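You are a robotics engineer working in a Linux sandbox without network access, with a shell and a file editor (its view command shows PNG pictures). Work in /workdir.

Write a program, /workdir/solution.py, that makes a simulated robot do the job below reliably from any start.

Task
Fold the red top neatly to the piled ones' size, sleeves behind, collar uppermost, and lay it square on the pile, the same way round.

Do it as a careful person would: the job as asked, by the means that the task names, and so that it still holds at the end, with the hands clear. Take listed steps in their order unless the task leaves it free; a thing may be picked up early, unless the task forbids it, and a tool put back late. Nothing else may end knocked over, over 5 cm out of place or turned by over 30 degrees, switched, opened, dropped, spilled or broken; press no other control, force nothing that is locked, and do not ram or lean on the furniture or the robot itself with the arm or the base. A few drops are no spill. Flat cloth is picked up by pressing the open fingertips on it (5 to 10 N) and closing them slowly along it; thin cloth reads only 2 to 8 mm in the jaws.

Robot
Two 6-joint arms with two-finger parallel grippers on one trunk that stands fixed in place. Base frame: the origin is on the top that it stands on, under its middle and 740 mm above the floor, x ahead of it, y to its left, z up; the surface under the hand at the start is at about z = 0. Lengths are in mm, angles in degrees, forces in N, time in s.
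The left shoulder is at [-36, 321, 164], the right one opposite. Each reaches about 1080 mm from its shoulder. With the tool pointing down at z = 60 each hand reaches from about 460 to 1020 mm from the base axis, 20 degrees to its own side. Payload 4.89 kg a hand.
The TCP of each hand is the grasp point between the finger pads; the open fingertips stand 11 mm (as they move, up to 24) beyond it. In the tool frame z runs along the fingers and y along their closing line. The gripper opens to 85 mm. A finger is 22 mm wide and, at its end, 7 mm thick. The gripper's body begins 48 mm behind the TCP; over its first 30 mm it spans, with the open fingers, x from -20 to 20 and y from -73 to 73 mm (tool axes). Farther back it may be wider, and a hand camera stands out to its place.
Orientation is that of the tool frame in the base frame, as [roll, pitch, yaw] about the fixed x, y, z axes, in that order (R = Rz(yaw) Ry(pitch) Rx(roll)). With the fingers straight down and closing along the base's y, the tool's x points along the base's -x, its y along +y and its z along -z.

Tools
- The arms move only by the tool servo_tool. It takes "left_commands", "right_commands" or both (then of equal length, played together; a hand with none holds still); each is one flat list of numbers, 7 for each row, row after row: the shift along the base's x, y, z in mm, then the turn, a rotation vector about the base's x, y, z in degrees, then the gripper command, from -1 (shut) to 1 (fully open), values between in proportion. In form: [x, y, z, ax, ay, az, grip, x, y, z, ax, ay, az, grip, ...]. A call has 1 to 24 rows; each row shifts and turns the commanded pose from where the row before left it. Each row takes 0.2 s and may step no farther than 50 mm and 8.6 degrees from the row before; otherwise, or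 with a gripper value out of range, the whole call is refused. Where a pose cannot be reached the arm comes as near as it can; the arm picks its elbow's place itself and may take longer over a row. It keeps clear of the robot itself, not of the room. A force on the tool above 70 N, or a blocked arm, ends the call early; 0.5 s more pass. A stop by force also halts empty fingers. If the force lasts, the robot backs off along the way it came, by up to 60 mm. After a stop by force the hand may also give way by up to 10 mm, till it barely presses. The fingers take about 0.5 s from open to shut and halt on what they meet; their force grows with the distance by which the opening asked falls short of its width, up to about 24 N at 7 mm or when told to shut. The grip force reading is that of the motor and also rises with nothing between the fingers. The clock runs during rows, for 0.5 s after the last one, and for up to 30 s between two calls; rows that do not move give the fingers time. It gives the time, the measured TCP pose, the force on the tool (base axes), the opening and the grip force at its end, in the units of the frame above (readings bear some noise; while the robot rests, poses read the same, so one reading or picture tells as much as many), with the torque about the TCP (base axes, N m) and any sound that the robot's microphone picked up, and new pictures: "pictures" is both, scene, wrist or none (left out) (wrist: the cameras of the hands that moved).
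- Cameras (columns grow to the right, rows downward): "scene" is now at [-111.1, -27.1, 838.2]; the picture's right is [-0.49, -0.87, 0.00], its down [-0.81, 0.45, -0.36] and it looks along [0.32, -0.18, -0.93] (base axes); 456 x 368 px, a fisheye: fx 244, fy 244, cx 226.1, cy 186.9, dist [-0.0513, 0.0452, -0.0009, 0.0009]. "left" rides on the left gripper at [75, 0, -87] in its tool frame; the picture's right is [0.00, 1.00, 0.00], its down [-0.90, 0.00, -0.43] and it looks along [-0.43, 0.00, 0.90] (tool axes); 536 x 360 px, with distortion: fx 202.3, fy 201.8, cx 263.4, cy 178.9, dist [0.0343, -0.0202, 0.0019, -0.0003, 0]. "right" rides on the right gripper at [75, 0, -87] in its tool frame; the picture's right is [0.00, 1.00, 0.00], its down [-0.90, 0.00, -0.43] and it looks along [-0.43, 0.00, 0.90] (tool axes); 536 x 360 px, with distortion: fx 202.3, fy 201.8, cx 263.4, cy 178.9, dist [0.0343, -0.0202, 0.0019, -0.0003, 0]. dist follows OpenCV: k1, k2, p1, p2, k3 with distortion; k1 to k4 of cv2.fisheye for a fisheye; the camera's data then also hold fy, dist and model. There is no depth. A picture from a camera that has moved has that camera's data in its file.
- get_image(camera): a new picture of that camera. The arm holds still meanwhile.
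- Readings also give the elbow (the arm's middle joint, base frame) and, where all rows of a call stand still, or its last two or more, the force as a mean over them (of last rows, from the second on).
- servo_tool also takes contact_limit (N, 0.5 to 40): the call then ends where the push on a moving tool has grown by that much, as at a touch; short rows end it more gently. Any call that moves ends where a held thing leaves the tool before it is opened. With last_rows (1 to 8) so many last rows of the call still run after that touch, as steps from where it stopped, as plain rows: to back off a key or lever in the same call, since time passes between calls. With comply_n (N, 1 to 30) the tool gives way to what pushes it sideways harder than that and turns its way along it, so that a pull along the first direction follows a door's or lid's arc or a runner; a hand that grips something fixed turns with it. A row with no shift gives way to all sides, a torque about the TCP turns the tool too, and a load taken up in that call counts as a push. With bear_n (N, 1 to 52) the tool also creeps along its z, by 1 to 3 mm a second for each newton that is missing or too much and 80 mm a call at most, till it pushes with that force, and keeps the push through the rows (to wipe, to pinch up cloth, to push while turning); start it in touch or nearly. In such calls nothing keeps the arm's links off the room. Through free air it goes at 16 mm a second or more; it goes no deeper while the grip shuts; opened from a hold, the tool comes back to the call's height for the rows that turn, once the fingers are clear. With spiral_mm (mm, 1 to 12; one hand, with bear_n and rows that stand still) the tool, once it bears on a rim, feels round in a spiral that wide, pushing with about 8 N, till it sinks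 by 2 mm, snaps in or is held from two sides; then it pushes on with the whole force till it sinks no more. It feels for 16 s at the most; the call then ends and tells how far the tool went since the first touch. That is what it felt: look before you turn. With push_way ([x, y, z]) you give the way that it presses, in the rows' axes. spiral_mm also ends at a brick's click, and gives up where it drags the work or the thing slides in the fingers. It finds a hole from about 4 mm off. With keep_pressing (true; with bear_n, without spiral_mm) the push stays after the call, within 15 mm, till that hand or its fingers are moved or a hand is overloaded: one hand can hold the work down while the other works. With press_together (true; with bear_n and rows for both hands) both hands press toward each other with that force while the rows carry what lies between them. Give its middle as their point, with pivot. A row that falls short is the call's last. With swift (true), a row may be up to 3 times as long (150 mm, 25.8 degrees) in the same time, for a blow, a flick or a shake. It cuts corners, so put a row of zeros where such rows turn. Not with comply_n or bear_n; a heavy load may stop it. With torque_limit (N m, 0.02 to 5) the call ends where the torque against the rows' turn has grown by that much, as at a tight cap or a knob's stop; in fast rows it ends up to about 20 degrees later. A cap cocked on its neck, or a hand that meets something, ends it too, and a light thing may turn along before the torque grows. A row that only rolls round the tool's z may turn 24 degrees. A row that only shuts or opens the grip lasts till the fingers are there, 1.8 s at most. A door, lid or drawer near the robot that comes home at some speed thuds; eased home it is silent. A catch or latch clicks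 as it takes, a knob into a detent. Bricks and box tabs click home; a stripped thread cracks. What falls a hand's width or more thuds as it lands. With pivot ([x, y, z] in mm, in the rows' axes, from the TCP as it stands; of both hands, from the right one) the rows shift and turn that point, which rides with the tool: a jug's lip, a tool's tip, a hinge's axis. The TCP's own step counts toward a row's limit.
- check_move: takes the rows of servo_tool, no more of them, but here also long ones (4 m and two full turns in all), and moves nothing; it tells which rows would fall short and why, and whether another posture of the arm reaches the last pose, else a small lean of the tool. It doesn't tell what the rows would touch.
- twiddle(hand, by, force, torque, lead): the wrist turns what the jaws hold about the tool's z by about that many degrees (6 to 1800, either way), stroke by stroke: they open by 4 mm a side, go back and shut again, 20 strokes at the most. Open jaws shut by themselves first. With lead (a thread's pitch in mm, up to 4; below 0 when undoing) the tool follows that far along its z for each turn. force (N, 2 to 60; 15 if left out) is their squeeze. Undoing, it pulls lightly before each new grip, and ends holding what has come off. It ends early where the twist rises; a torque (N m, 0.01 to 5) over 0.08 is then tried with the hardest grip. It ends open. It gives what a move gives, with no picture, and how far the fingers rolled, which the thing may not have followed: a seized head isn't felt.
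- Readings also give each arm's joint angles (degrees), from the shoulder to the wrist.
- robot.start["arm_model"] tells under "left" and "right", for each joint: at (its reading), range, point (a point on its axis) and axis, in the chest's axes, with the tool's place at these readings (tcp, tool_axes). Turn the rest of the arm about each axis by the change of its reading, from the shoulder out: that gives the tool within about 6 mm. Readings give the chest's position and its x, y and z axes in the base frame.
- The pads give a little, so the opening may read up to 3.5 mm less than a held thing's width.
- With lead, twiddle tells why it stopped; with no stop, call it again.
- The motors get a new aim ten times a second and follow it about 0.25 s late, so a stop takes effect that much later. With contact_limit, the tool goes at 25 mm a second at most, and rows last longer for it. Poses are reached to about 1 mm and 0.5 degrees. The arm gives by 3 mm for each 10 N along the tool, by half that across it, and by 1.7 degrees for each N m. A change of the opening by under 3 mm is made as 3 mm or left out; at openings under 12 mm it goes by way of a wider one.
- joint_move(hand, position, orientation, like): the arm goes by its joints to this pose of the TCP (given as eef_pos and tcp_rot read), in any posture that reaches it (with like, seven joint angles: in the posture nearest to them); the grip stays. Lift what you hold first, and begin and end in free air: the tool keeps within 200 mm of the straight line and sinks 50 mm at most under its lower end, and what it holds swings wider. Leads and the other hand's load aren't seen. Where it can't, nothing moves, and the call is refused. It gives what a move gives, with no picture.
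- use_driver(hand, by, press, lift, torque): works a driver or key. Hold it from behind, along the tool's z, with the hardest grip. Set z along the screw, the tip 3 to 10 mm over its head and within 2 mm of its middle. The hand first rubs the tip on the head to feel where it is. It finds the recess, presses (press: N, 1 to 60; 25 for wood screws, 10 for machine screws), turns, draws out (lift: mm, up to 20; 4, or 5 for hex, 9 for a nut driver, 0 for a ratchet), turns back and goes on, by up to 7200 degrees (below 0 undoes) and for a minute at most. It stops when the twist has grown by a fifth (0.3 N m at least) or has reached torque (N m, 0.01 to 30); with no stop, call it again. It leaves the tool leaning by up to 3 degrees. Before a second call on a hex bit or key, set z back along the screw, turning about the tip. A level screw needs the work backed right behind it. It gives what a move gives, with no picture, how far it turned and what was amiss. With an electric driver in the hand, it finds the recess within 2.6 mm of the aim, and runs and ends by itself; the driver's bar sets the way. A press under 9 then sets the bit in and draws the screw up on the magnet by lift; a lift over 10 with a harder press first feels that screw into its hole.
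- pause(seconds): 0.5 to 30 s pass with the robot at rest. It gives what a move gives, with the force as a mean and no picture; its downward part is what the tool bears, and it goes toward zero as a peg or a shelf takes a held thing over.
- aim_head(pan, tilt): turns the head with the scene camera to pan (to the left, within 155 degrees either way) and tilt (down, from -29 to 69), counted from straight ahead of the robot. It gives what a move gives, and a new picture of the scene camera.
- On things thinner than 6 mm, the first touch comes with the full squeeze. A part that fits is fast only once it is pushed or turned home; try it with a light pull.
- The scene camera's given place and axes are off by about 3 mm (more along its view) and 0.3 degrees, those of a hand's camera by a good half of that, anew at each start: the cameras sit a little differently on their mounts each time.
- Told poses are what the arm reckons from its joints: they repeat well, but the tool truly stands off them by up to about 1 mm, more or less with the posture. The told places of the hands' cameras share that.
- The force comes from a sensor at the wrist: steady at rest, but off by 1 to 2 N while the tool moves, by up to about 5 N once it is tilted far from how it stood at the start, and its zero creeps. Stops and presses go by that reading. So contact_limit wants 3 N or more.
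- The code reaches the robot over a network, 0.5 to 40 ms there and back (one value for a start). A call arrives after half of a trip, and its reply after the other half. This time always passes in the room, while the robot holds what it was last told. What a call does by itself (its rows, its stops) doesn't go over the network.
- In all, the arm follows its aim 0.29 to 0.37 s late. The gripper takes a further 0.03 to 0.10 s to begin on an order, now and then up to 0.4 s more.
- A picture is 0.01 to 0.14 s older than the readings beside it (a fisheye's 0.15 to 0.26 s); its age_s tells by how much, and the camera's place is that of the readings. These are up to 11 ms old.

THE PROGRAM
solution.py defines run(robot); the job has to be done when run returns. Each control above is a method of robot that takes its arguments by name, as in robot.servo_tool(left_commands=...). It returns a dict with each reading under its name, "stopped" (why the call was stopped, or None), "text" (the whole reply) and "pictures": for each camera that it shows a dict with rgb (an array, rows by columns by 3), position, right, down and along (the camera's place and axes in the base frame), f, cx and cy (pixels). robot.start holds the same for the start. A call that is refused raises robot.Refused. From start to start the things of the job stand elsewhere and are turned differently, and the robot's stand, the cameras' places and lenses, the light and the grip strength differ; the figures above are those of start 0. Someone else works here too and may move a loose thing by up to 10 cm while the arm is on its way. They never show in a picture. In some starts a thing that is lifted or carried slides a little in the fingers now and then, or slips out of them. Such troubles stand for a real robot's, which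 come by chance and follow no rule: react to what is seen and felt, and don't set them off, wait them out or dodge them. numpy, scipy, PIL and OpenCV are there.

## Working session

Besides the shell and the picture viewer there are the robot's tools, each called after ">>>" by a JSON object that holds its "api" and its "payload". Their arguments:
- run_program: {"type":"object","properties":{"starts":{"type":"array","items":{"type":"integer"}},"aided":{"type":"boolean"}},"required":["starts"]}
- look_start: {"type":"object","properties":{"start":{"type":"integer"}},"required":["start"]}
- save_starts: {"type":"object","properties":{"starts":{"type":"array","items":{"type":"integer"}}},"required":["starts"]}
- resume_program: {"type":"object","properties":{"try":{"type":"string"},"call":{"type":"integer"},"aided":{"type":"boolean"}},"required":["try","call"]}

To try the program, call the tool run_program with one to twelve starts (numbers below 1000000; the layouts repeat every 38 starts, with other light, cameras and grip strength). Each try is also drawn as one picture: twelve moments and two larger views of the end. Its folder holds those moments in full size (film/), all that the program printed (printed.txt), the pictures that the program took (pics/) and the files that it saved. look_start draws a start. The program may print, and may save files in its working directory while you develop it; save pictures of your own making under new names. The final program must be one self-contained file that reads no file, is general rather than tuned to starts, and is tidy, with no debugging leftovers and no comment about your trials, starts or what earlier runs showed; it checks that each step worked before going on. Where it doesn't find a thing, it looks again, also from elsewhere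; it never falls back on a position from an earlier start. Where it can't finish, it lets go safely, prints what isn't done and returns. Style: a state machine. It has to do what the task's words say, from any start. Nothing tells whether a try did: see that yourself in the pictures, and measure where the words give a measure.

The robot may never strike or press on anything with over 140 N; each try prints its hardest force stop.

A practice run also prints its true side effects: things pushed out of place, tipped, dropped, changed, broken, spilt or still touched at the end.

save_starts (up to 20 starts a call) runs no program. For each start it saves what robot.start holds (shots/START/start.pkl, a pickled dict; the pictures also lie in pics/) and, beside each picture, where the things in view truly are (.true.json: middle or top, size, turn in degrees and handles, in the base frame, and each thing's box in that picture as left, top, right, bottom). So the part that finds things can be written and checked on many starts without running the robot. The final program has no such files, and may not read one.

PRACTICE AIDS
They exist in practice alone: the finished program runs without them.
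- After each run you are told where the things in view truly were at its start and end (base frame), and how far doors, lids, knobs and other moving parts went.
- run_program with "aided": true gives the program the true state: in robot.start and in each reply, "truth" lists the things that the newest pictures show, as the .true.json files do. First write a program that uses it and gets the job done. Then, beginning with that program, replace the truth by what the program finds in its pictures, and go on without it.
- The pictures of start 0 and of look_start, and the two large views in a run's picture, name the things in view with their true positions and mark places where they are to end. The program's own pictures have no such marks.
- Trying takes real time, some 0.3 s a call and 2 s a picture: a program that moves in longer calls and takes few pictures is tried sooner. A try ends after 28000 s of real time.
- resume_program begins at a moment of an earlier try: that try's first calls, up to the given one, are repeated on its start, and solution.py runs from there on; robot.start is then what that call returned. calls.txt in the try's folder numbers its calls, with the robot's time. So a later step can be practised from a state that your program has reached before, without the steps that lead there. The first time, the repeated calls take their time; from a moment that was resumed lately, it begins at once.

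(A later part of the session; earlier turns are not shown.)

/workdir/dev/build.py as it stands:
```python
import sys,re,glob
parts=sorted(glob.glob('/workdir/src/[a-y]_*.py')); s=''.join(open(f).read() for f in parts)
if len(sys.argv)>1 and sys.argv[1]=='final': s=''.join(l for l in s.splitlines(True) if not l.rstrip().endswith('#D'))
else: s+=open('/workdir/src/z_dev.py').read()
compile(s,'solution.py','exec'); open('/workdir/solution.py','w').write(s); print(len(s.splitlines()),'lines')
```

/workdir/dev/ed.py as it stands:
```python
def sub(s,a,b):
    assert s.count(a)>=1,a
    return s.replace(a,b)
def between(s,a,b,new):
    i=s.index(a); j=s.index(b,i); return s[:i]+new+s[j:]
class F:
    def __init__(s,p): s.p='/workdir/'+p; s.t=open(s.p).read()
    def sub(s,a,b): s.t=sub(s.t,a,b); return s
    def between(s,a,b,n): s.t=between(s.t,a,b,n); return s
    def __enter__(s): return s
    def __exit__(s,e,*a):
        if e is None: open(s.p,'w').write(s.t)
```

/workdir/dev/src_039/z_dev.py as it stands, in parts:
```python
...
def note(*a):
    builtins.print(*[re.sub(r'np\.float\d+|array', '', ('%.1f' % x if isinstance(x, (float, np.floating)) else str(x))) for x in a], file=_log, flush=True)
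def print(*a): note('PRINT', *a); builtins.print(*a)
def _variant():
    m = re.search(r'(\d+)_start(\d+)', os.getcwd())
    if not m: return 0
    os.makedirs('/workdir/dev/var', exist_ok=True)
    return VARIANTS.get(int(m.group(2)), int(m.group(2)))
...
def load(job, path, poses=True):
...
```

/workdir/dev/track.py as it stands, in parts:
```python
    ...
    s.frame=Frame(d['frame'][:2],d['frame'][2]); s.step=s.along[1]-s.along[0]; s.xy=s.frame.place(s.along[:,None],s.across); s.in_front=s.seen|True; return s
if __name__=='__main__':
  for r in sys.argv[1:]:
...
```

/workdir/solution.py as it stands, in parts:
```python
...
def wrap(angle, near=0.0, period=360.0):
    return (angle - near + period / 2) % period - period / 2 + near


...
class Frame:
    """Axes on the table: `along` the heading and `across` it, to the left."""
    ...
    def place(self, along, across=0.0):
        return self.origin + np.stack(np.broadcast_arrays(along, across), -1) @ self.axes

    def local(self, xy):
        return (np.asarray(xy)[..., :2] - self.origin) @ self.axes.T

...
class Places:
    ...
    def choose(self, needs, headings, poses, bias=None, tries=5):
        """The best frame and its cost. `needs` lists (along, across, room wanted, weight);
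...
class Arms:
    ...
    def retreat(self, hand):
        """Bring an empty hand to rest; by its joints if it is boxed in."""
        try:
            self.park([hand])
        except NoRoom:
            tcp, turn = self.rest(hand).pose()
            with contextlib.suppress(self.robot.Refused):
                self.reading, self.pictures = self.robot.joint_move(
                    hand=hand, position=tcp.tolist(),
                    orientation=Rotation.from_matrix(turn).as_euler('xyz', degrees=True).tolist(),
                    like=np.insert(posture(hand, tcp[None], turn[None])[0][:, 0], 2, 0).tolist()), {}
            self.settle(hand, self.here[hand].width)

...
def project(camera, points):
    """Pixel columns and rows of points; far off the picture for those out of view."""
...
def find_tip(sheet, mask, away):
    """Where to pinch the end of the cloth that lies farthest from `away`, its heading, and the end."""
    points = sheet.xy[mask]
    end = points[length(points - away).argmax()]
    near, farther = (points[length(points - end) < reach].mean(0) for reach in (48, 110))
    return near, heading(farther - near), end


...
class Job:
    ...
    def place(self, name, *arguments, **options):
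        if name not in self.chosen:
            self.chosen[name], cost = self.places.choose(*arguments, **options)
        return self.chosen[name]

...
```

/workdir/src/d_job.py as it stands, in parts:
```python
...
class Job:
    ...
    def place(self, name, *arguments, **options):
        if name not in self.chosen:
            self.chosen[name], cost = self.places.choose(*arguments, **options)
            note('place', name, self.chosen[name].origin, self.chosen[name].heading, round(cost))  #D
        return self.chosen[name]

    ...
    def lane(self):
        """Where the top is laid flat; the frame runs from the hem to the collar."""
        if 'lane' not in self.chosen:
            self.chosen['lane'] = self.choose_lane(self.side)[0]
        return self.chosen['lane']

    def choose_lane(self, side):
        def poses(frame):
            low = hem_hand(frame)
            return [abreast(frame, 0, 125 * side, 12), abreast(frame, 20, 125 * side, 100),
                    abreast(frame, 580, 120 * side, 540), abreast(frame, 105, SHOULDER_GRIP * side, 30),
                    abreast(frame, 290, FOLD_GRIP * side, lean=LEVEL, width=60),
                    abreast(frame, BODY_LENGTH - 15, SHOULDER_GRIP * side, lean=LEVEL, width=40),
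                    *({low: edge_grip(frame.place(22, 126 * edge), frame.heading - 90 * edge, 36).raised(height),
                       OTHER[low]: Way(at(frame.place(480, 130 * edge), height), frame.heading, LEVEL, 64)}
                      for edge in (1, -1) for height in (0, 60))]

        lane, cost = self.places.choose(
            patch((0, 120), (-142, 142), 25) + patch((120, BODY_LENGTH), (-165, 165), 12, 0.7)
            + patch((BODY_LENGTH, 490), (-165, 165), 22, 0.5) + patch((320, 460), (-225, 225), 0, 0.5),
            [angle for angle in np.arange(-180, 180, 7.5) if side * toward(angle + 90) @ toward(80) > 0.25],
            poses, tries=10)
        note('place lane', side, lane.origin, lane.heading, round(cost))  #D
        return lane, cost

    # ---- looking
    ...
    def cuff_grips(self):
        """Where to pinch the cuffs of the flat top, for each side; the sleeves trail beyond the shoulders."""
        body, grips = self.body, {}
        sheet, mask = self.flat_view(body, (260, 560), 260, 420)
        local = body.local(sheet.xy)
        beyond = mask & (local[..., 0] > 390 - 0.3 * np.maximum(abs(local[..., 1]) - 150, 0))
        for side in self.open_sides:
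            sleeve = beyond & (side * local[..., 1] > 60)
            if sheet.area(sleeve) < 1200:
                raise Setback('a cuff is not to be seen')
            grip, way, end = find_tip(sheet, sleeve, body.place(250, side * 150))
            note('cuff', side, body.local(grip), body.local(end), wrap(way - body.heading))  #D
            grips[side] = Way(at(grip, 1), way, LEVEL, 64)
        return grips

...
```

```bash
cd /workdir; cat > /tmp/e.py <<'EOF'
import sys; sys.path.insert(0,'/workdir/dev')
from ed import F
with F('src/d_job.py') as f:
    f.sub("self.chosen[name], cost = self.places.choose(*arguments, **options)","self.chosen[name] = self.places.choose(*arguments, **options)[0]")
    f.sub("self.chosen[name].heading, round(cost))  #D","self.chosen[name].heading)  #D")
    f.sub("        lane, cost = self.places.choose(\n","        return self.places.choose(\n")
    f.sub("""        note('place lane', side, lane.origin, lane.heading, round(cost))  #D
        return lane, cost
""","")
    f.sub("grip, way, end = find_tip(sheet, sleeve,","grip, way, _ = find_tip(sheet, sleeve,")
    f.sub("body.local(grip), body.local(end), wrap(way - body.heading))  #D","body.local(grip), wrap(way - body.heading))  #D")
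EOF
python3 /tmp/e.py && python3 dev/build.py && bash dev/mockall.sh 0 24 | cut -c1-60,250-; tail -qn2 /tmp/mk/*/log.txt | cut -c1-100; python3 dev/build.py final; cp -r src dev/src_040; cp solution.py dev/final_040.py
```

```text
1956 lines
0: [('left', -24, 40), ('right', -32, 35), ('left', -18, 32)3)][('left', 0 0
24: [('left', -34, 40), ('right', -26, 40), ('left', -30, 40 10)][('left',  0
PRINT Done. It measures 195 by 195 mm and the pile 195 by 195 mm; the edges lie within 0 mm, and 0 m
cpu 17.1
PRINT Done. It measures 195 by 195 mm and the pile 195 by 195 mm; the edges lie within 0 mm, and 0 m
cpu 19.1
1807 lines
```

>>> {"api": "run_program", "payload": {"starts": [114,100,101]}}

```text
start 114: the program ran to its end; ended at 202 s after 80 calls; force stops 0; side effects: none; picture: runs/040_start114/film.png
truly, at the start (base frame, mm): red thermal top middle [183.0, -75.0, 27.0], its own corners (two of the hem, then the upper outer ends) [[136.0, 9.0, 2.0], [264.0, -181.0, 4.0], [191.0, -127.0, 1.0], [167.0, -67.0, 1.0]], the middle of its top edge [272.0, -85.0, 2.0], 16% lying open; dust guard middle [412.0, -560.0, 46.0], turned -90.0 degrees; clamp disc middle [400.0, -660.0, 6.0], turned -90.0 degrees; star knob middle [400.0, -460.0, 12.0], turned -90.0 degrees; leaflet middle [689.0, -750.0, 133.0], turned -90.0 degrees; brush stand middle [260.0, -590.0, 66.0], turned -90.0 degrees; folded blue thermal top middle [266.0, 172.0, 39.0], turned -80.0 degrees; new brush drum middle [370.0, -950.0, 35.0], turned -90.0 degrees; folded green thermal top middle [247.0, 186.0, 13.0], turned -83.0 degrees
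truly, at the end (base frame, mm): red thermal top middle [239.0, 173.0, 69.0], its own corners (two of the hem, then the upper outer ends) [[265.0, 137.0, 57.0], [268.0, 227.0, 60.0], [280.0, 188.0, 57.0], [279.0, 176.0, 62.0]], the middle of its top edge [356.0, 209.0, 57.0], 21% lying open; dust guard middle [412.0, -560.0, 46.0], turned -90.0 degrees; folded blue thermal top middle [266.0, 172.0, 39.0], turned -80.0 degrees; star knob middle [400.0, -460.0, 12.0], turned -90.0 degrees; folded green thermal top middle [247.0, 186.0, 13.0], turned -83.0 degrees; clamp disc middle [400.0, -660.0, 6.0], turned -90.0 degrees; brush stand middle [260.0, -590.0, 66.0], turned -90.0 degrees
Done. It measures 212 by 200 mm and the pile 202 by 198 mm; the edges lie within 10 mm, and 9 mm stick out.

start 100: the program ran to its end; ended at 665 s after 297 calls; force stops 1, the hardest at 70 N; side effects: none; picture: runs/040_start100/film.png
truly, at the start (base frame, mm): red thermal top middle [360.0, -30.0, 27.0], its own corners (two of the hem, then the upper outer ends) [[446.0, -72.0, 2.0], [232.0, 11.0, 4.0], [323.0, 8.0, 1.0], [377.0, -27.0, 1.0]], the middle of its top edge [281.0, -73.0, 2.0], 16% lying open; folded blue thermal top middle [513.0, -307.0, 39.0], turned 154.0 degrees; folded green thermal top middle [538.0, -303.0, 13.0], turned 152.0 degrees
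truly, at the end (base frame, mm): red thermal top middle [524.0, -301.0, 68.0], its own corners (two of the hem, then the upper outer ends) [[488.0, -323.0, 59.0], [537.0, -372.0, 70.0], [458.0, -336.0, 57.0], [533.0, -382.0, 69.0]], the middle of its top edge [483.0, -403.0, 64.0], 23% lying open; folded blue thermal top middle [513.0, -307.0, 39.0], turned 154.0 degrees; folded green thermal top middle [538.0, -303.0, 13.0], turned 152.0 degrees
verify: not neat enough: what sticks out is at 112% of the limit
lay_on_pile: a move was stopped: stopped in row 5 (right hand): the force on the tool passed its limit at 70 N (the readings are from after the stop); the commanded pose is now the measured one
Done. It measures 208 by 214 mm and the pile 202 by 200 mm; the edges lie within 10 mm, and 12 mm stick out.

start 101: the program ran to its end; ended at 427 s after 197 calls; force stops 0; side effects: none; picture: runs/040_start101/film.png
truly, at the start (base frame, mm): red thermal top middle [262.0, -1.0, 27.0], its own corners (two of the hem, then the upper outer ends) [[325.0, -75.0, 2.0], [161.0, 86.0, 4.0], [244.0, 48.0, 1.0], [280.0, -6.0, 1.0]], the middle of its top edge [173.0, -9.0, 2.0], 16% lying open; folded blue thermal top middle [671.0, -253.0, 39.0], turned 136.0 degrees; folded green thermal top middle [688.0, -256.0, 13.0], turned 133.0 degrees
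truly, at the end (base frame, mm): red thermal top middle [696.0, -242.0, 68.0], its own corners (two of the hem, then the upper outer ends) [[640.0, -222.0, 62.0], [712.0, -290.0, 58.0], [630.0, -249.0, 57.0], [684.0, -314.0, 57.0]], the middle of its top edge [604.0, -318.0, 61.0], 23% lying open; folded blue thermal top middle [671.0, -253.0, 39.0], turned 136.0 degrees
take_shoulders: the sides are not folded in as they should be
Done. It measures 203 by 202 mm and the pile 202 by 198 mm; the edges lie within 3 mm, and 12 mm stick out.
```

```bash
cd /workdir/runs; for s in 114 100 101; do ls 040_start$s; ls 040_start$s/pics | tail -8; done; tail -30 040_start100/calls.txt | cut -c1-200
```

```text
calls.txt
film
film.png
pics
printed.txt
solution.py
088_scene.json
088_scene.png
091_left.json
091_left.png
091_right.json
091_right.png
091_scene.json
091_scene.png
calls.txt
film
film.png
pics
printed.txt
solution.py
306_scene.json
306_scene.png
309_left.json
309_left.png
309_right.json
309_right.png
309_scene.json
309_scene.png
calls.txt
film
film.png
pics
printed.txt
solution.py
206_scene.json
206_scene.png
209_left.json
209_left.png
209_right.json
209_right.png
209_scene.json
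209_scene.png
268 597.9 s servo_tool
269 599.5 s servo_tool
270 600.4 s servo_tool
271 602.3 s servo_tool
272 605.5 s servo_tool
273 607.0 s servo_tool
274 610.3 s servo_tool
275 613.1 s servo_tool
276 614.8 s servo_tool
277 616.1 s servo_tool
278 618.3 s servo_tool
279 620.8 s servo_tool
280 623.9 s servo_tool
281 627.1 s servo_tool
282 629.0 s servo_tool
283 629.9 s servo_tool
284 630.8 s servo_tool
285 630.8 s get_image
286 633.8 s servo_tool
287 636.2 s servo_tool
288 638.5 s servo_tool
289 639.8 s servo_tool
290 641.8 s servo_tool
291 644.9 s servo_tool
292 647.4 s servo_tool
293 652.9 s servo_tool
294 657.0 s servo_tool
295 658.9 s servo_tool
296 663.0 s servo_tool
297 665.0 s servo_tool
```

View /workdir/runs/040_start100/film.png

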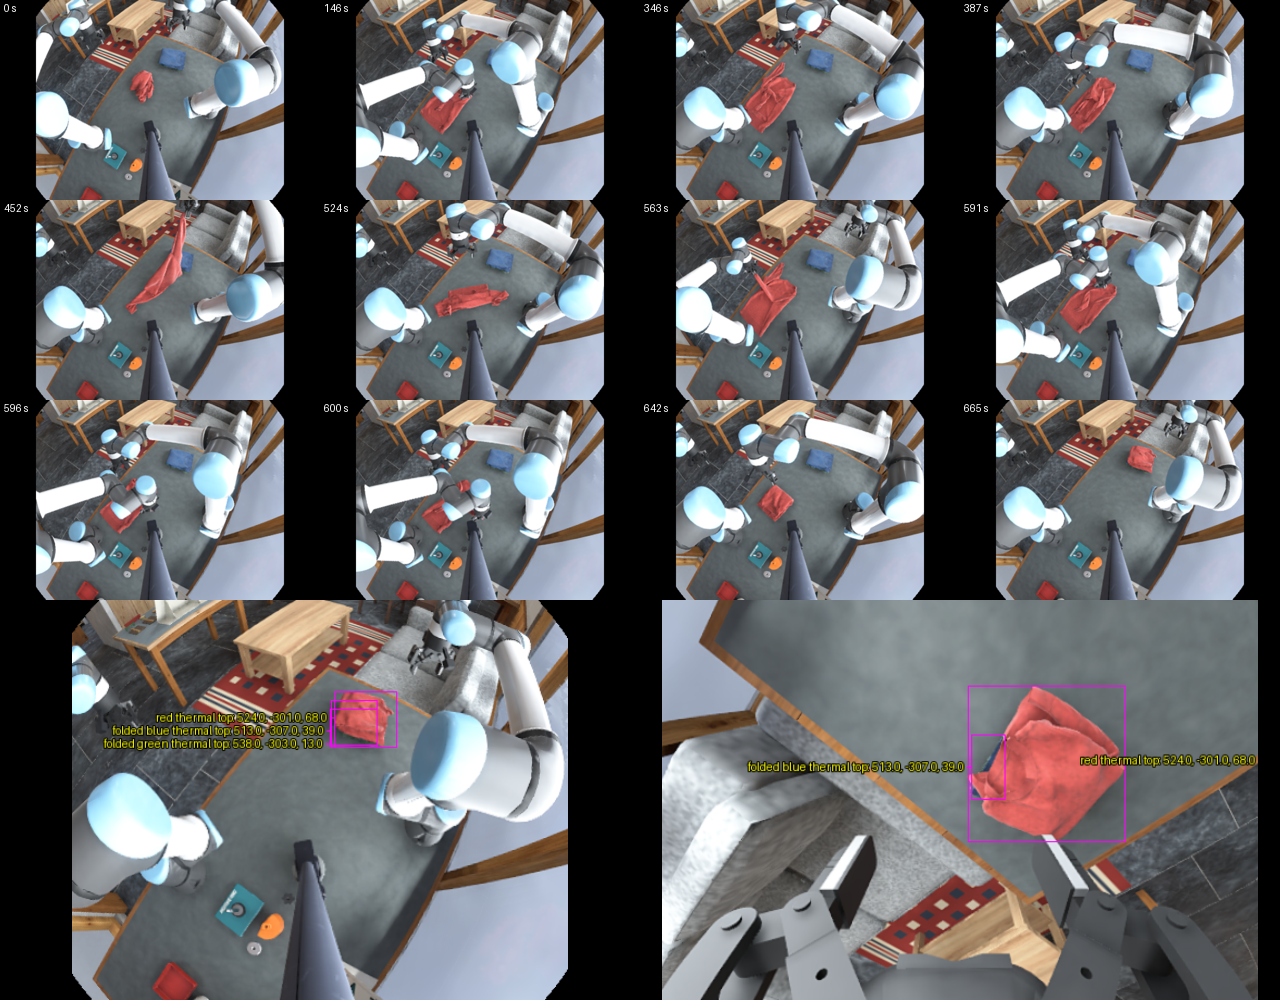

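View /workdir/runs/040_start114/film.png

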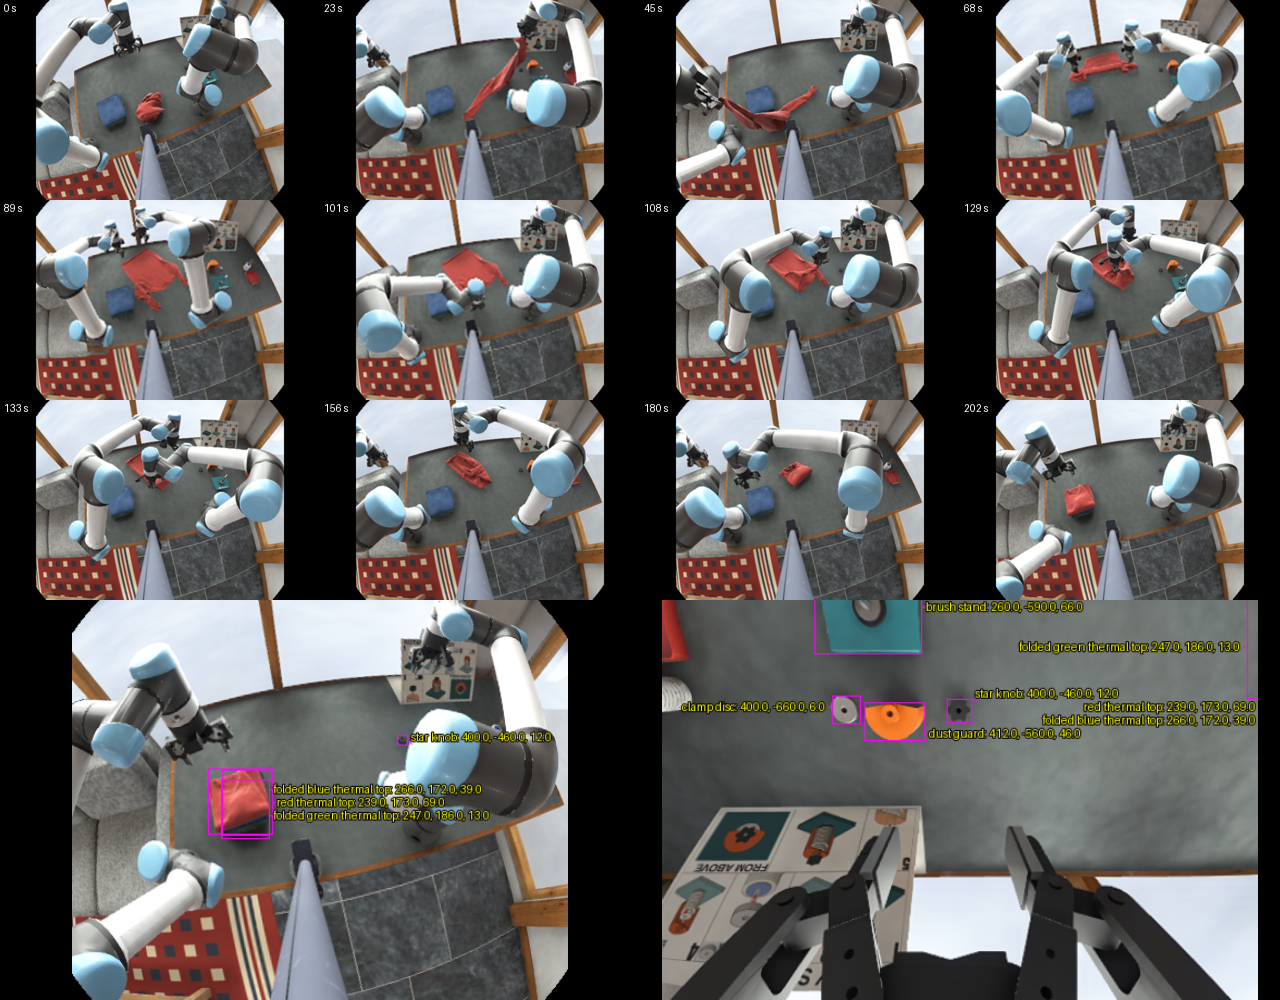

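View /workdir/runs/040_start101/film.png

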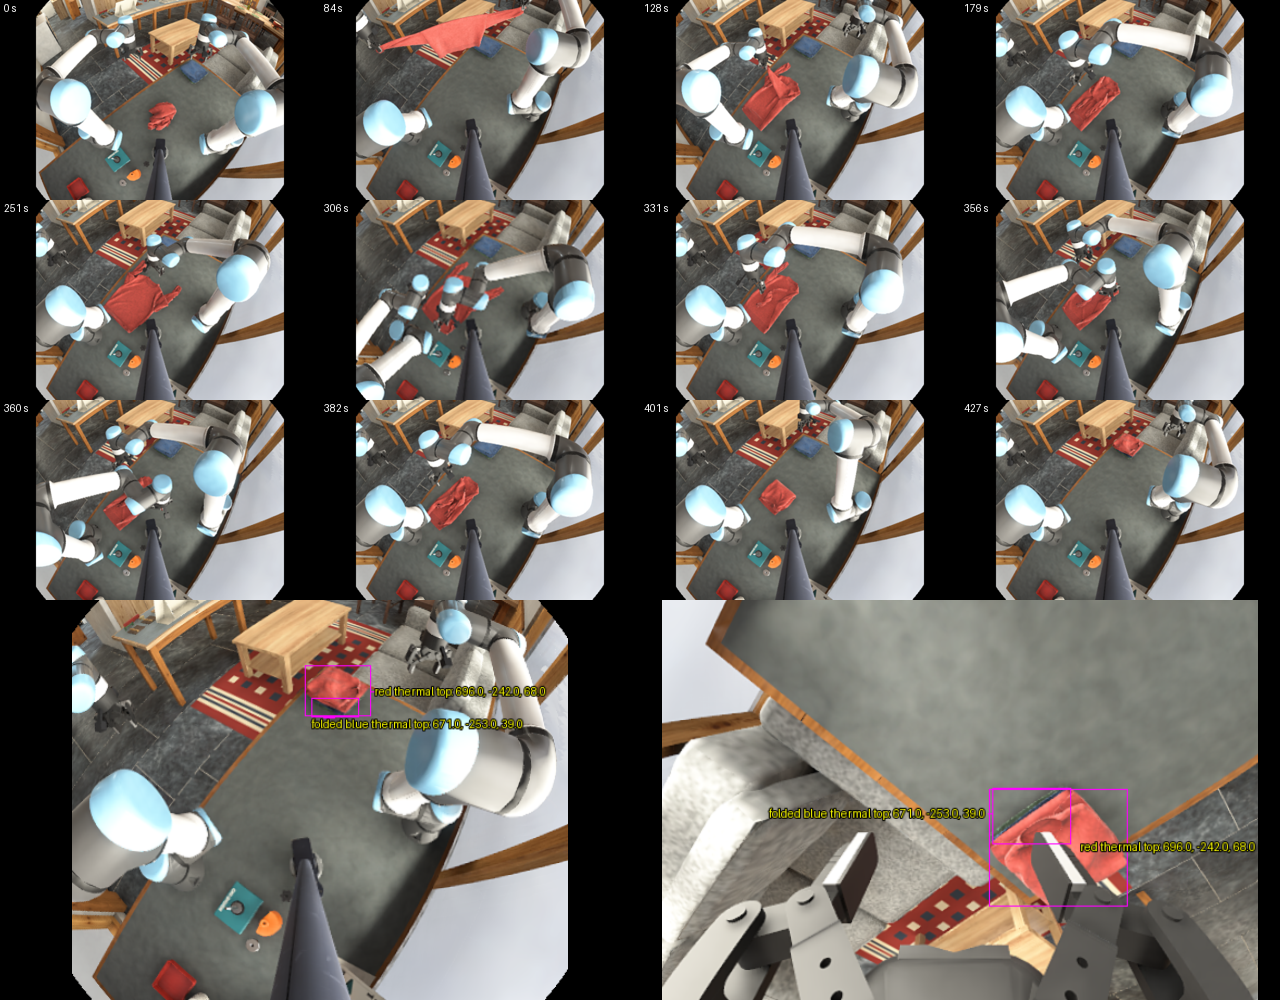

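```bash
cd /workdir/runs; cat > /tmp/fin.py <<'EOF'
import sys,glob,json,cv2,numpy as np,os
sys.path.insert(0,'/workdir')
import solution as S
def rect(png,c,ang,h,size=150,step=0.75):
    cam=json.load(open(png[:-4]+'.json')); im=cv2.imread(png)
    cam={k:(np.array(v) if isinstance(v,list) else v) for k,v in cam.items()}
    fr=S.Frame(np.array(c,float),ang); g=np.arange(-size,size,step)
    xy=fr.place(g[:,None],g); px=S.project(cam,np.dstack([xy,np.full(xy.shape[:2],h)]))
    o=cv2.remap(im,*px,cv2.INTER_CUBIC)[::-1,::-1].copy()
    n=len(g); a=int(100/step)
    cv2.rectangle(o,(n//2-a,n//2-a),(n//2+a,n//2+a),(0,255,255),1)
    return o
def best(d,c,h):
    # the newest hand picture that looks at the pile
    for p in sorted(glob.glob(d+'/pics/*_left.png')+glob.glob(d+'/pics/*_right.png'))[::-1]:
        cam=json.load(open(p[:-4]+'.json')); cam={k:(np.array(v) if isinstance(v,list) else v) for k,v in cam.items()}
        u,v=S.project(cam,np.array([[*c,h]]))
        if 180<u[0]<350 and 40<v[0]<170 and np.linalg.norm(cam['position']-[*c,h])<460: return p
if __name__=='__main__':
    out=[]
    for a in sys.argv[1:]:
        d,x,y,t=a.split(','); c=[float(x),float(y)]
        p=best(d,c,66); print(p); o=rect(p,c,float(t)+90,66); cv2.putText(o,d,(5,15),0,0.5,(255,255,255),1); out.append(o)
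    cv2.imwrite('/tmp/fin.png',np.hstack(out))
EOF
cat 040_start100/pics/309_right.json | head -c 600; echo; python3 /tmp/fin.py 040_start114,266,172,-80 040_start100,513,-307,154 040_start101,671,-253,136; awk '$2>385 && $2<440' 040_start100/calls.txt | tr '\n' ';'; ls 040_start100/pics | grep png | tr '\n' ' '; grep -h -A12 "STATE lay_on_pile" 039_start9[156]/log.txt >/dev/null; for d in 039_start91 039_start95 039_start96 038_start70 038_start71 038_start72; do echo $d; sed -n '/STATE lay_on_pile/,/STATE verify/p' $d/log.txt | grep -E "^#" | grep -E "servo[5-7] " | cut -c1-170; done
```

```text
{"position": [545.1, -253.4, 442.0], "right": [0.8795, -0.4758, 0.0066], "down": [-0.4323, -0.7932, 0.4289], "along": [-0.1988, -0.3801, -0.9033], "f": 202.3, "cx": 263.4, "cy": 178.9, "fy": 201.8, "dist": [0.0343, -0.0202, 0.0019, -0.0003, 0], "model": "radial", "age_s": 0.037}
040_start114/pics/091_left.png
040_start100/pics/309_right.png
040_start101/pics/209_right.png
172 387.5 s servo_tool;173 390.6 s servo_tool;174 394.0 s servo_tool;175 396.0 s servo_tool;176 396.9 s servo_tool;177 396.9 s get_image;178 399.9 s servo_tool;179 401.5 s servo_tool;180 404.2 s servo_tool;181 405.4 s servo_tool;182 407.2 s servo_tool;183 410.5 s servo_tool;184 411.9 s servo_tool;185 413.5 s servo_tool;186 415.9 s servo_tool;187 417.9 s servo_tool;188 417.9 s get_image;189 420.1 s servo_tool;190 422.3 s servo_tool;191 428.4 s servo_tool;192 429.5 s servo_tool;193 435.6 s servo_tool;194 436.6 s servo_tool;195 438.9 s servo_tool;000_left.png 000_right.png 000_scene.png 002_scene.png 006_right.png 006_scene.png 009_scene.png 010_left.png 010_right.png 010_scene.png 011_scene.png 016_scene.png 024_scene.png 034_scene.png 038_left.png 038_right.png 038_scene.png 051_left.png 051_right.png 051_scene.png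 052_left.png 052_right.png 052_scene.png 053_left.png 053_right.png 053_scene.png 056_scene.png 057_scene.png 058_scene.png 059_scene.png 060_scene.png 063_left.png 063_right.png 063_scene.png 069_left.png 069_right.png 069_scene.png 072_scene.png 073_right.png 073_scene.png 074_scene.png 075_right.png 075_scene.png 076_scene.png 077_right.png 077_scene.png 078_scene.png 079_right.png 079_scene.png 083_left.png 083_right.png 083_scene.png 088_left.png 088_right.png 088_scene.png 095_scene.png 098_scene.png 099_left.png 099_right.png 099_scene.png 100_left.png 100_right.png 100_scene.png 103_scene.png 106_left.png 106_right.png 106_scene.png 109_scene.png 114_scene.png 116_scene.png 123_scene.png 125_scene.png 132_scene.png 139_scene.png 142_left.png 142_right.png 142_scene.png 149_left.png 149_right.png 149_scene.png 150_left.png 150_right.png 150_scene.png 151_left.png 151_right.png 151_scene.png 154_scene.png 155_scene.png 156_scene.png 159_left.png 159_right.png 159_scene.png 164_left.png 164_right.png 164_scene.png 167_scene.png 168_right.png 168_scene.png 169_scene.png 170_right.png 170_scene.png 171_scene.png 172_right.png 172_scene.png 173_scene.png 174_right.png 174_scene.png 175_scene.png 176_right.png 176_scene.png 180_left.png 180_right.png 180_scene.png 185_left.png 185_right.png 185_scene.png 190_scene.png 193_scene.png 194_left.png 194_right.png 194_scene.png 195_left.png 195_right.png 195_scene.png 201_scene.png 205_scene.png 207_scene.png 214_scene.png 222_scene.png 225_left.png 225_right.png 225_scene.png 231_left.png 231_right.png 231_scene.png 232_left.png 232_right.png 232_scene.png 233_left.png 233_right.png 233_scene.png 236_scene.png 245_scene.png 248_left.png 248_right.png 248_scene.png 254_left.png 254_right.png 254_scene.png 255_left.png 255_right.png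 255_scene.png 256_left.png 256_right.png 256_scene.png 259_scene.png 260_scene.png 261_scene.png 262_scene.png 263_scene.png 266_left.png 266_right.png 266_scene.png 271_left.png 271_right.png 271_scene.png 274_scene.png 275_right.png 275_scene.png 276_scene.png 277_right.png 277_scene.png 278_scene.png 279_right.png 279_scene.png 280_scene.png 281_right.png 281_scene.png 282_scene.png 283_right.png 283_scene.png 287_left.png 287_right.png 287_scene.png 292_left.png 292_right.png 292_scene.png 298_scene.png 301_scene.png 302_left.png 302_right.png 302_scene.png 303_left.png 303_right.png 303_scene.png 306_scene.png 309_left.png 309_right.png 309_scene.png 039_start91
#78 servo7 t=177.5 r=3196 [450. 469. 349.] w60.4 f[ 0.  1. -0.] [ 450. -469.  349.] w60.4 f[ 1. -0. -1.]
#80 servo5 t=182.0 r=3209 [451. 470. 349.] w60.4 f[-0.  0. -0.] [275.  48. 307.] w85.1 f[ 0. -1. -1.]
#82 servo5 t=188.8 r=3359 [347.  50.  32.] w7.6 f[ 0. -2. 18.] [252. -30.  33.] w10.3 f[ 0. -2. 19.]
#85 servo5 t=200.9 r=3682 [ 547. -166.  184.] w60.8 f[ 1.  1. -0.] [ 637. -262.  186.] w60.4 f[0. 0. 1.]
039_start95
#100 servo7 t=215.4 r=3365 [229.   7.  45.] w60.3 f[-1. -1.  2.] [340. -58.  47.] w61.0 f[-0. -0.  1.]
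#101 servo5 t=217.7 r=3461 [216. -19.  29.] w30.3 f[ 1.  3. 14.] [327. -83.  31.] w28.1 f[ 0.  2. 15.]
#104 servo5 t=227.4 r=3738 [ 564. -100.  184.] w59.9 f[0. 1. 0.] [ 647. -204.  186.] w59.9 f[-1. -0.  1.]
039_start96
#85 servo7 t=199.0 r=2960 [263.  75.  44.] w60.4 f[-0. -1.  1.] [371.   6.  47.] w61.2 f[ 1. -0.  1.]
#86 servo5 t=202.0 r=3098 [247.  50.  31.] w23.2 f[-1.  1. 20.] [357. -18.  33.] w7.2 f[ 1.  3. 17.]
#89 servo5 t=211.6 r=3380 [ 666. -112.  182.] w60.0 f[ 0. -1. -1.] [ 707. -236.  187.] w60.8 f[ 1.  1. -1.]
038_start70
#87 servo7 t=199.1 r=1451 [290.  65.  46.] w60.4 f[ 0. -0.  1.] [394.  -5.  46.] w61.2 f[-0. -0.  0.]
#88 servo5 t=201.5 r=1505 [274.  39.  33.] w11.2 f[ 1.  2. 23.] [380. -29.  34.] w7.6 f[ 2.  5. 23.]
#91 servo5 t=211.4 r=1663 [ 518. -104.  186.] w60.4 f[-0.  1. -1.] [ 638. -156.  182.] w60.0 f[-0.  1. -0.]
038_start71
#83 servo7 t=195.9 r=1541 [258.  16.  46.] w60.4 f[ 1. -1.  0.] [358. -65.  46.] w60.7 f[-1.  0.  1.]
#84 servo5 t=198.6 r=1586 [240.  -9.  31.] w7.9 f[ 2. -0. 17.] [339. -88.  29.] w33.7 f[ 0.  2. 10.]
#87 servo5 t=208.2 r=1720 [ 602. -132.  185.] w59.7 f[ 1. -0. -0.] [ 682. -235.  185.] w60.1 f[-0. -0.  0.]
038_start72
#90 servo7 t=204.0 r=1499 [243.  53.  45.] w60.4 f[ 0. -0.  0.] [351. -13.  46.] w61.1 f[ 0. -0.  1.]
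#91 servo5 t=206.9 r=1564 [229.  27.  32.] w8.2 f[ 2.  4. 20.] [338. -38.  31.] w28.1 f[ 1.  3. 14.]
#94 servo5 t=216.2 r=1701 [ 651. -115.  186.] w60.4 f[ 1. -1. -0.] [ 680. -240.  186.] w60.7 f[ 1. -0. -1.]
```

View /tmp/fin.png

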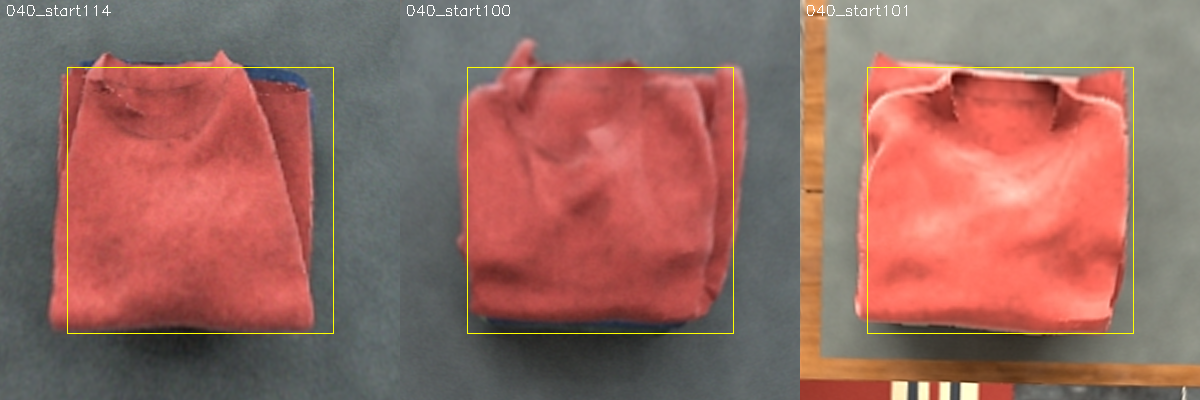

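```bash
cd /workdir/runs; ls 040_start101/pics | grep -E "png" | tr '\n' ' ' | sed 's/.png//g; s/_scene/s/g; s/_right/R/g; s/_left/L/g'; echo; ls 040_start114/pics | grep -E "png" | tr '\n' ' ' | sed 's/.png//g; s/_scene/s/g; s/_right/R/g; s/_left/L/g'; cat > /tmp/mont.py <<'EOF'
import sys,cv2,numpy as np
ims=[]
for a in sys.argv[1:]:
    d,n=a.split(':'); im=cv2.imread(f'/workdir/runs/{d}/pics/{n}.png')
    if im is None: print('missing',a); continue
    im=cv2.resize(im[0:230,98:438] if im.shape[1]>500 else im[40:240,80:376],(425,288),interpolation=cv2.INTER_CUBIC); cv2.putText(im,d[9:]+' '+n,(5,15),0,0.5,(0,255,255),1); ims.append(im)
while len(ims)%4: ims.append(0*ims[0])
cv2.imwrite('/tmp/m.png',np.vstack([np.hstack(ims[i:i+4]) for i in range(0,len(ims),4)]))
EOF
A=040_start100; python3 /tmp/mont.py $A:083_right $A:088_right $A:100_right $A:106_right $A:180_right $A:185_right $A:195_right $A:201_scene $A:287_right $A:292_right $A:303_right $A:309_right
```

```text
000L 000R 000s 002s 006R 006s 009s 010L 010R 010s 011s 016s 024s 033s 039s 047s 051L 051R 051s 059L 059R 059s 060L 060R 060s 061L 061R 061s 064s 065s 066s 067s 068s 069s 070s 073L 073R 073s 074L 074R 074s 077s 078R 078s 079s 080R 080s 081s 082R 082s 083s 084R 084s 085s 086R 086s 090L 090R 090s 095L 095R 095s 098s 103s 110s 119s 122L 122R 122s 129L 129R 129s 130L 130R 130s 131L 131R 131s 135s 136s 145s 148L 148R 148s 155L 155R 155s 156L 156R 156s 157L 157R 157s 160s 161s 162s 163s 166L 166R 166s 171L 171R 171s 174s 175R 175s 176s 177R 177s 178s 179R 179s 180s 181R 181s 182s 183R 183s 187L 187R 187s 192L 192R 192s 198s 201s 202L 202R 202s 203L 203R 203s 206s 209L 209R 209s 
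000L 000R 000s 002s 003L 003R 003s 004s 009s 010s 018s 019s 029s 033L 033R 033s 042L 042R 042s 043L 043R 043s 044L 044R 044s 048s 049s 050s 051s 054L 054R 054s 055L 055R 055s 058s 059L 059s 060s 061L 061s 062s 063L 063s 068L 068R 068s 074L 074R 074s 080s 083s 084L 084R 084s 085L 085R 085s 088s 091L 091R 091s 
```

View /tmp/m.png

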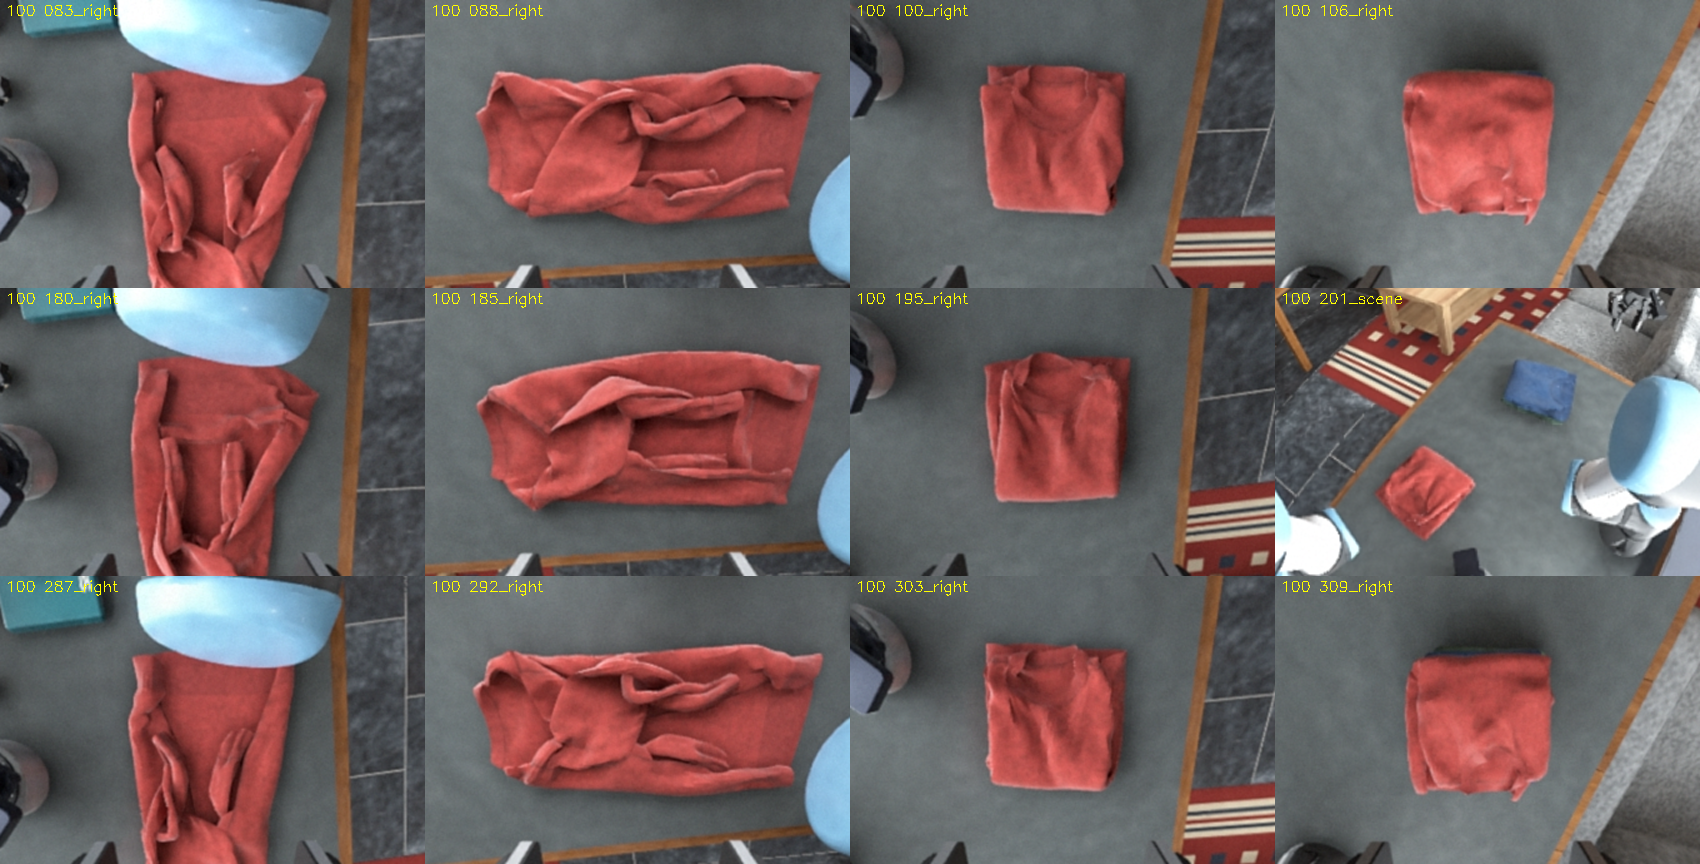

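```bash
cd /workdir/runs; for s in 114 100 101; do echo $s; ls -l --time-style=+%H:%M:%S 040_start$s/pics/*_scene.png | awk '{print $6,$7}' | sed 's/040.*pics\///; s/_scene.png//' | awk 'NR%6==1' | tr '\n' ';'; echo; ls -l --time-style=+%H:%M:%S 040_start$s/film.png | awk '{print $6}'; done; awk '$1%30==0' 040_start100/calls.txt | tr '\n' ';'; for d in 038_start69 038_start73 039_start76 039_start92; do echo; echo $d; grep -E "^#" $d/log.txt | awk 'NR%25==0{print $3,$4}' | tr '\n' ';'; done; nproc
A=040_start101; python3 /tmp/mont.py $A:061_right $A:073_right $A:090_right $A:095_right $A:157_right $A:187_right $A:192_right $A:203_right 040_start114:044_right 040_start114:068_right 040_start114:074_right 040_start114:085_right
```

```text
114
00:00:00 000;00:00:00 018;00:00:00 044;00:00:00 055;00:00:00 063;00:00:00 085;
00:00:00
100
00:00:00 000;00:00:00 016;00:00:00 053;00:00:00 063;00:00:00 076;00:00:00 095;00:00:00 109;00:00:00 139;00:00:00 155;00:00:00 169;00:00:00 175;00:00:00 194;00:00:00 222;00:00:00 245;00:00:00 260;00:00:00 274;00:00:00 280;00:00:00 298;
00:00:00
101
00:00:00 000;00:00:00 016;00:00:00 059;00:00:00 067;00:00:00 077;00:00:00 083;00:00:00 098;00:00:00 130;00:00:00 155;00:00:00 163;00:00:00 177;00:00:00 183;00:00:00 203;
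00:00:00
30 64.3 s get_image;60 136.7 s servo_tool;90 193.9 s servo_tool;120 275.1 s servo_tool;150 343.8 s servo_tool;180 404.2 s servo_tool;210 466.9 s servo_tool;240 541.1 s servo_tool;270 600.4 s servo_tool;
038_start69
t=64.5 r=425;t=123.1 r=908;t=181.2 r=1307;t=224.0 r=1674;t=282.6 r=2048;t=334.4 r=2455;
038_start73
t=69.0 r=453;t=124.2 r=911;t=178.7 r=1306;t=250.5 r=2022;t=314.7 r=2512;t=369.0 r=2859;t=434.6 r=3343;
039_start76
t=66.2 r=1680;t=132.7 r=2398;t=199.0 r=3748;t=253.7 r=4402;t=315.9 r=4989;t=380.9 r=5495;t=434.5 r=5953;t=497.0 r=6430;t=567.9 r=6869;t=630.0 r=7250;
039_start92
t=68.8 r=1336;t=126.9 r=2217;t=187.9 r=3072;t=242.0 r=3764;t=305.7 r=4289;t=367.2 r=4802;t=431.8 r=5377;t=492.1 r=5881;t=541.7 r=6281;t=604.7 r=6677;2
```

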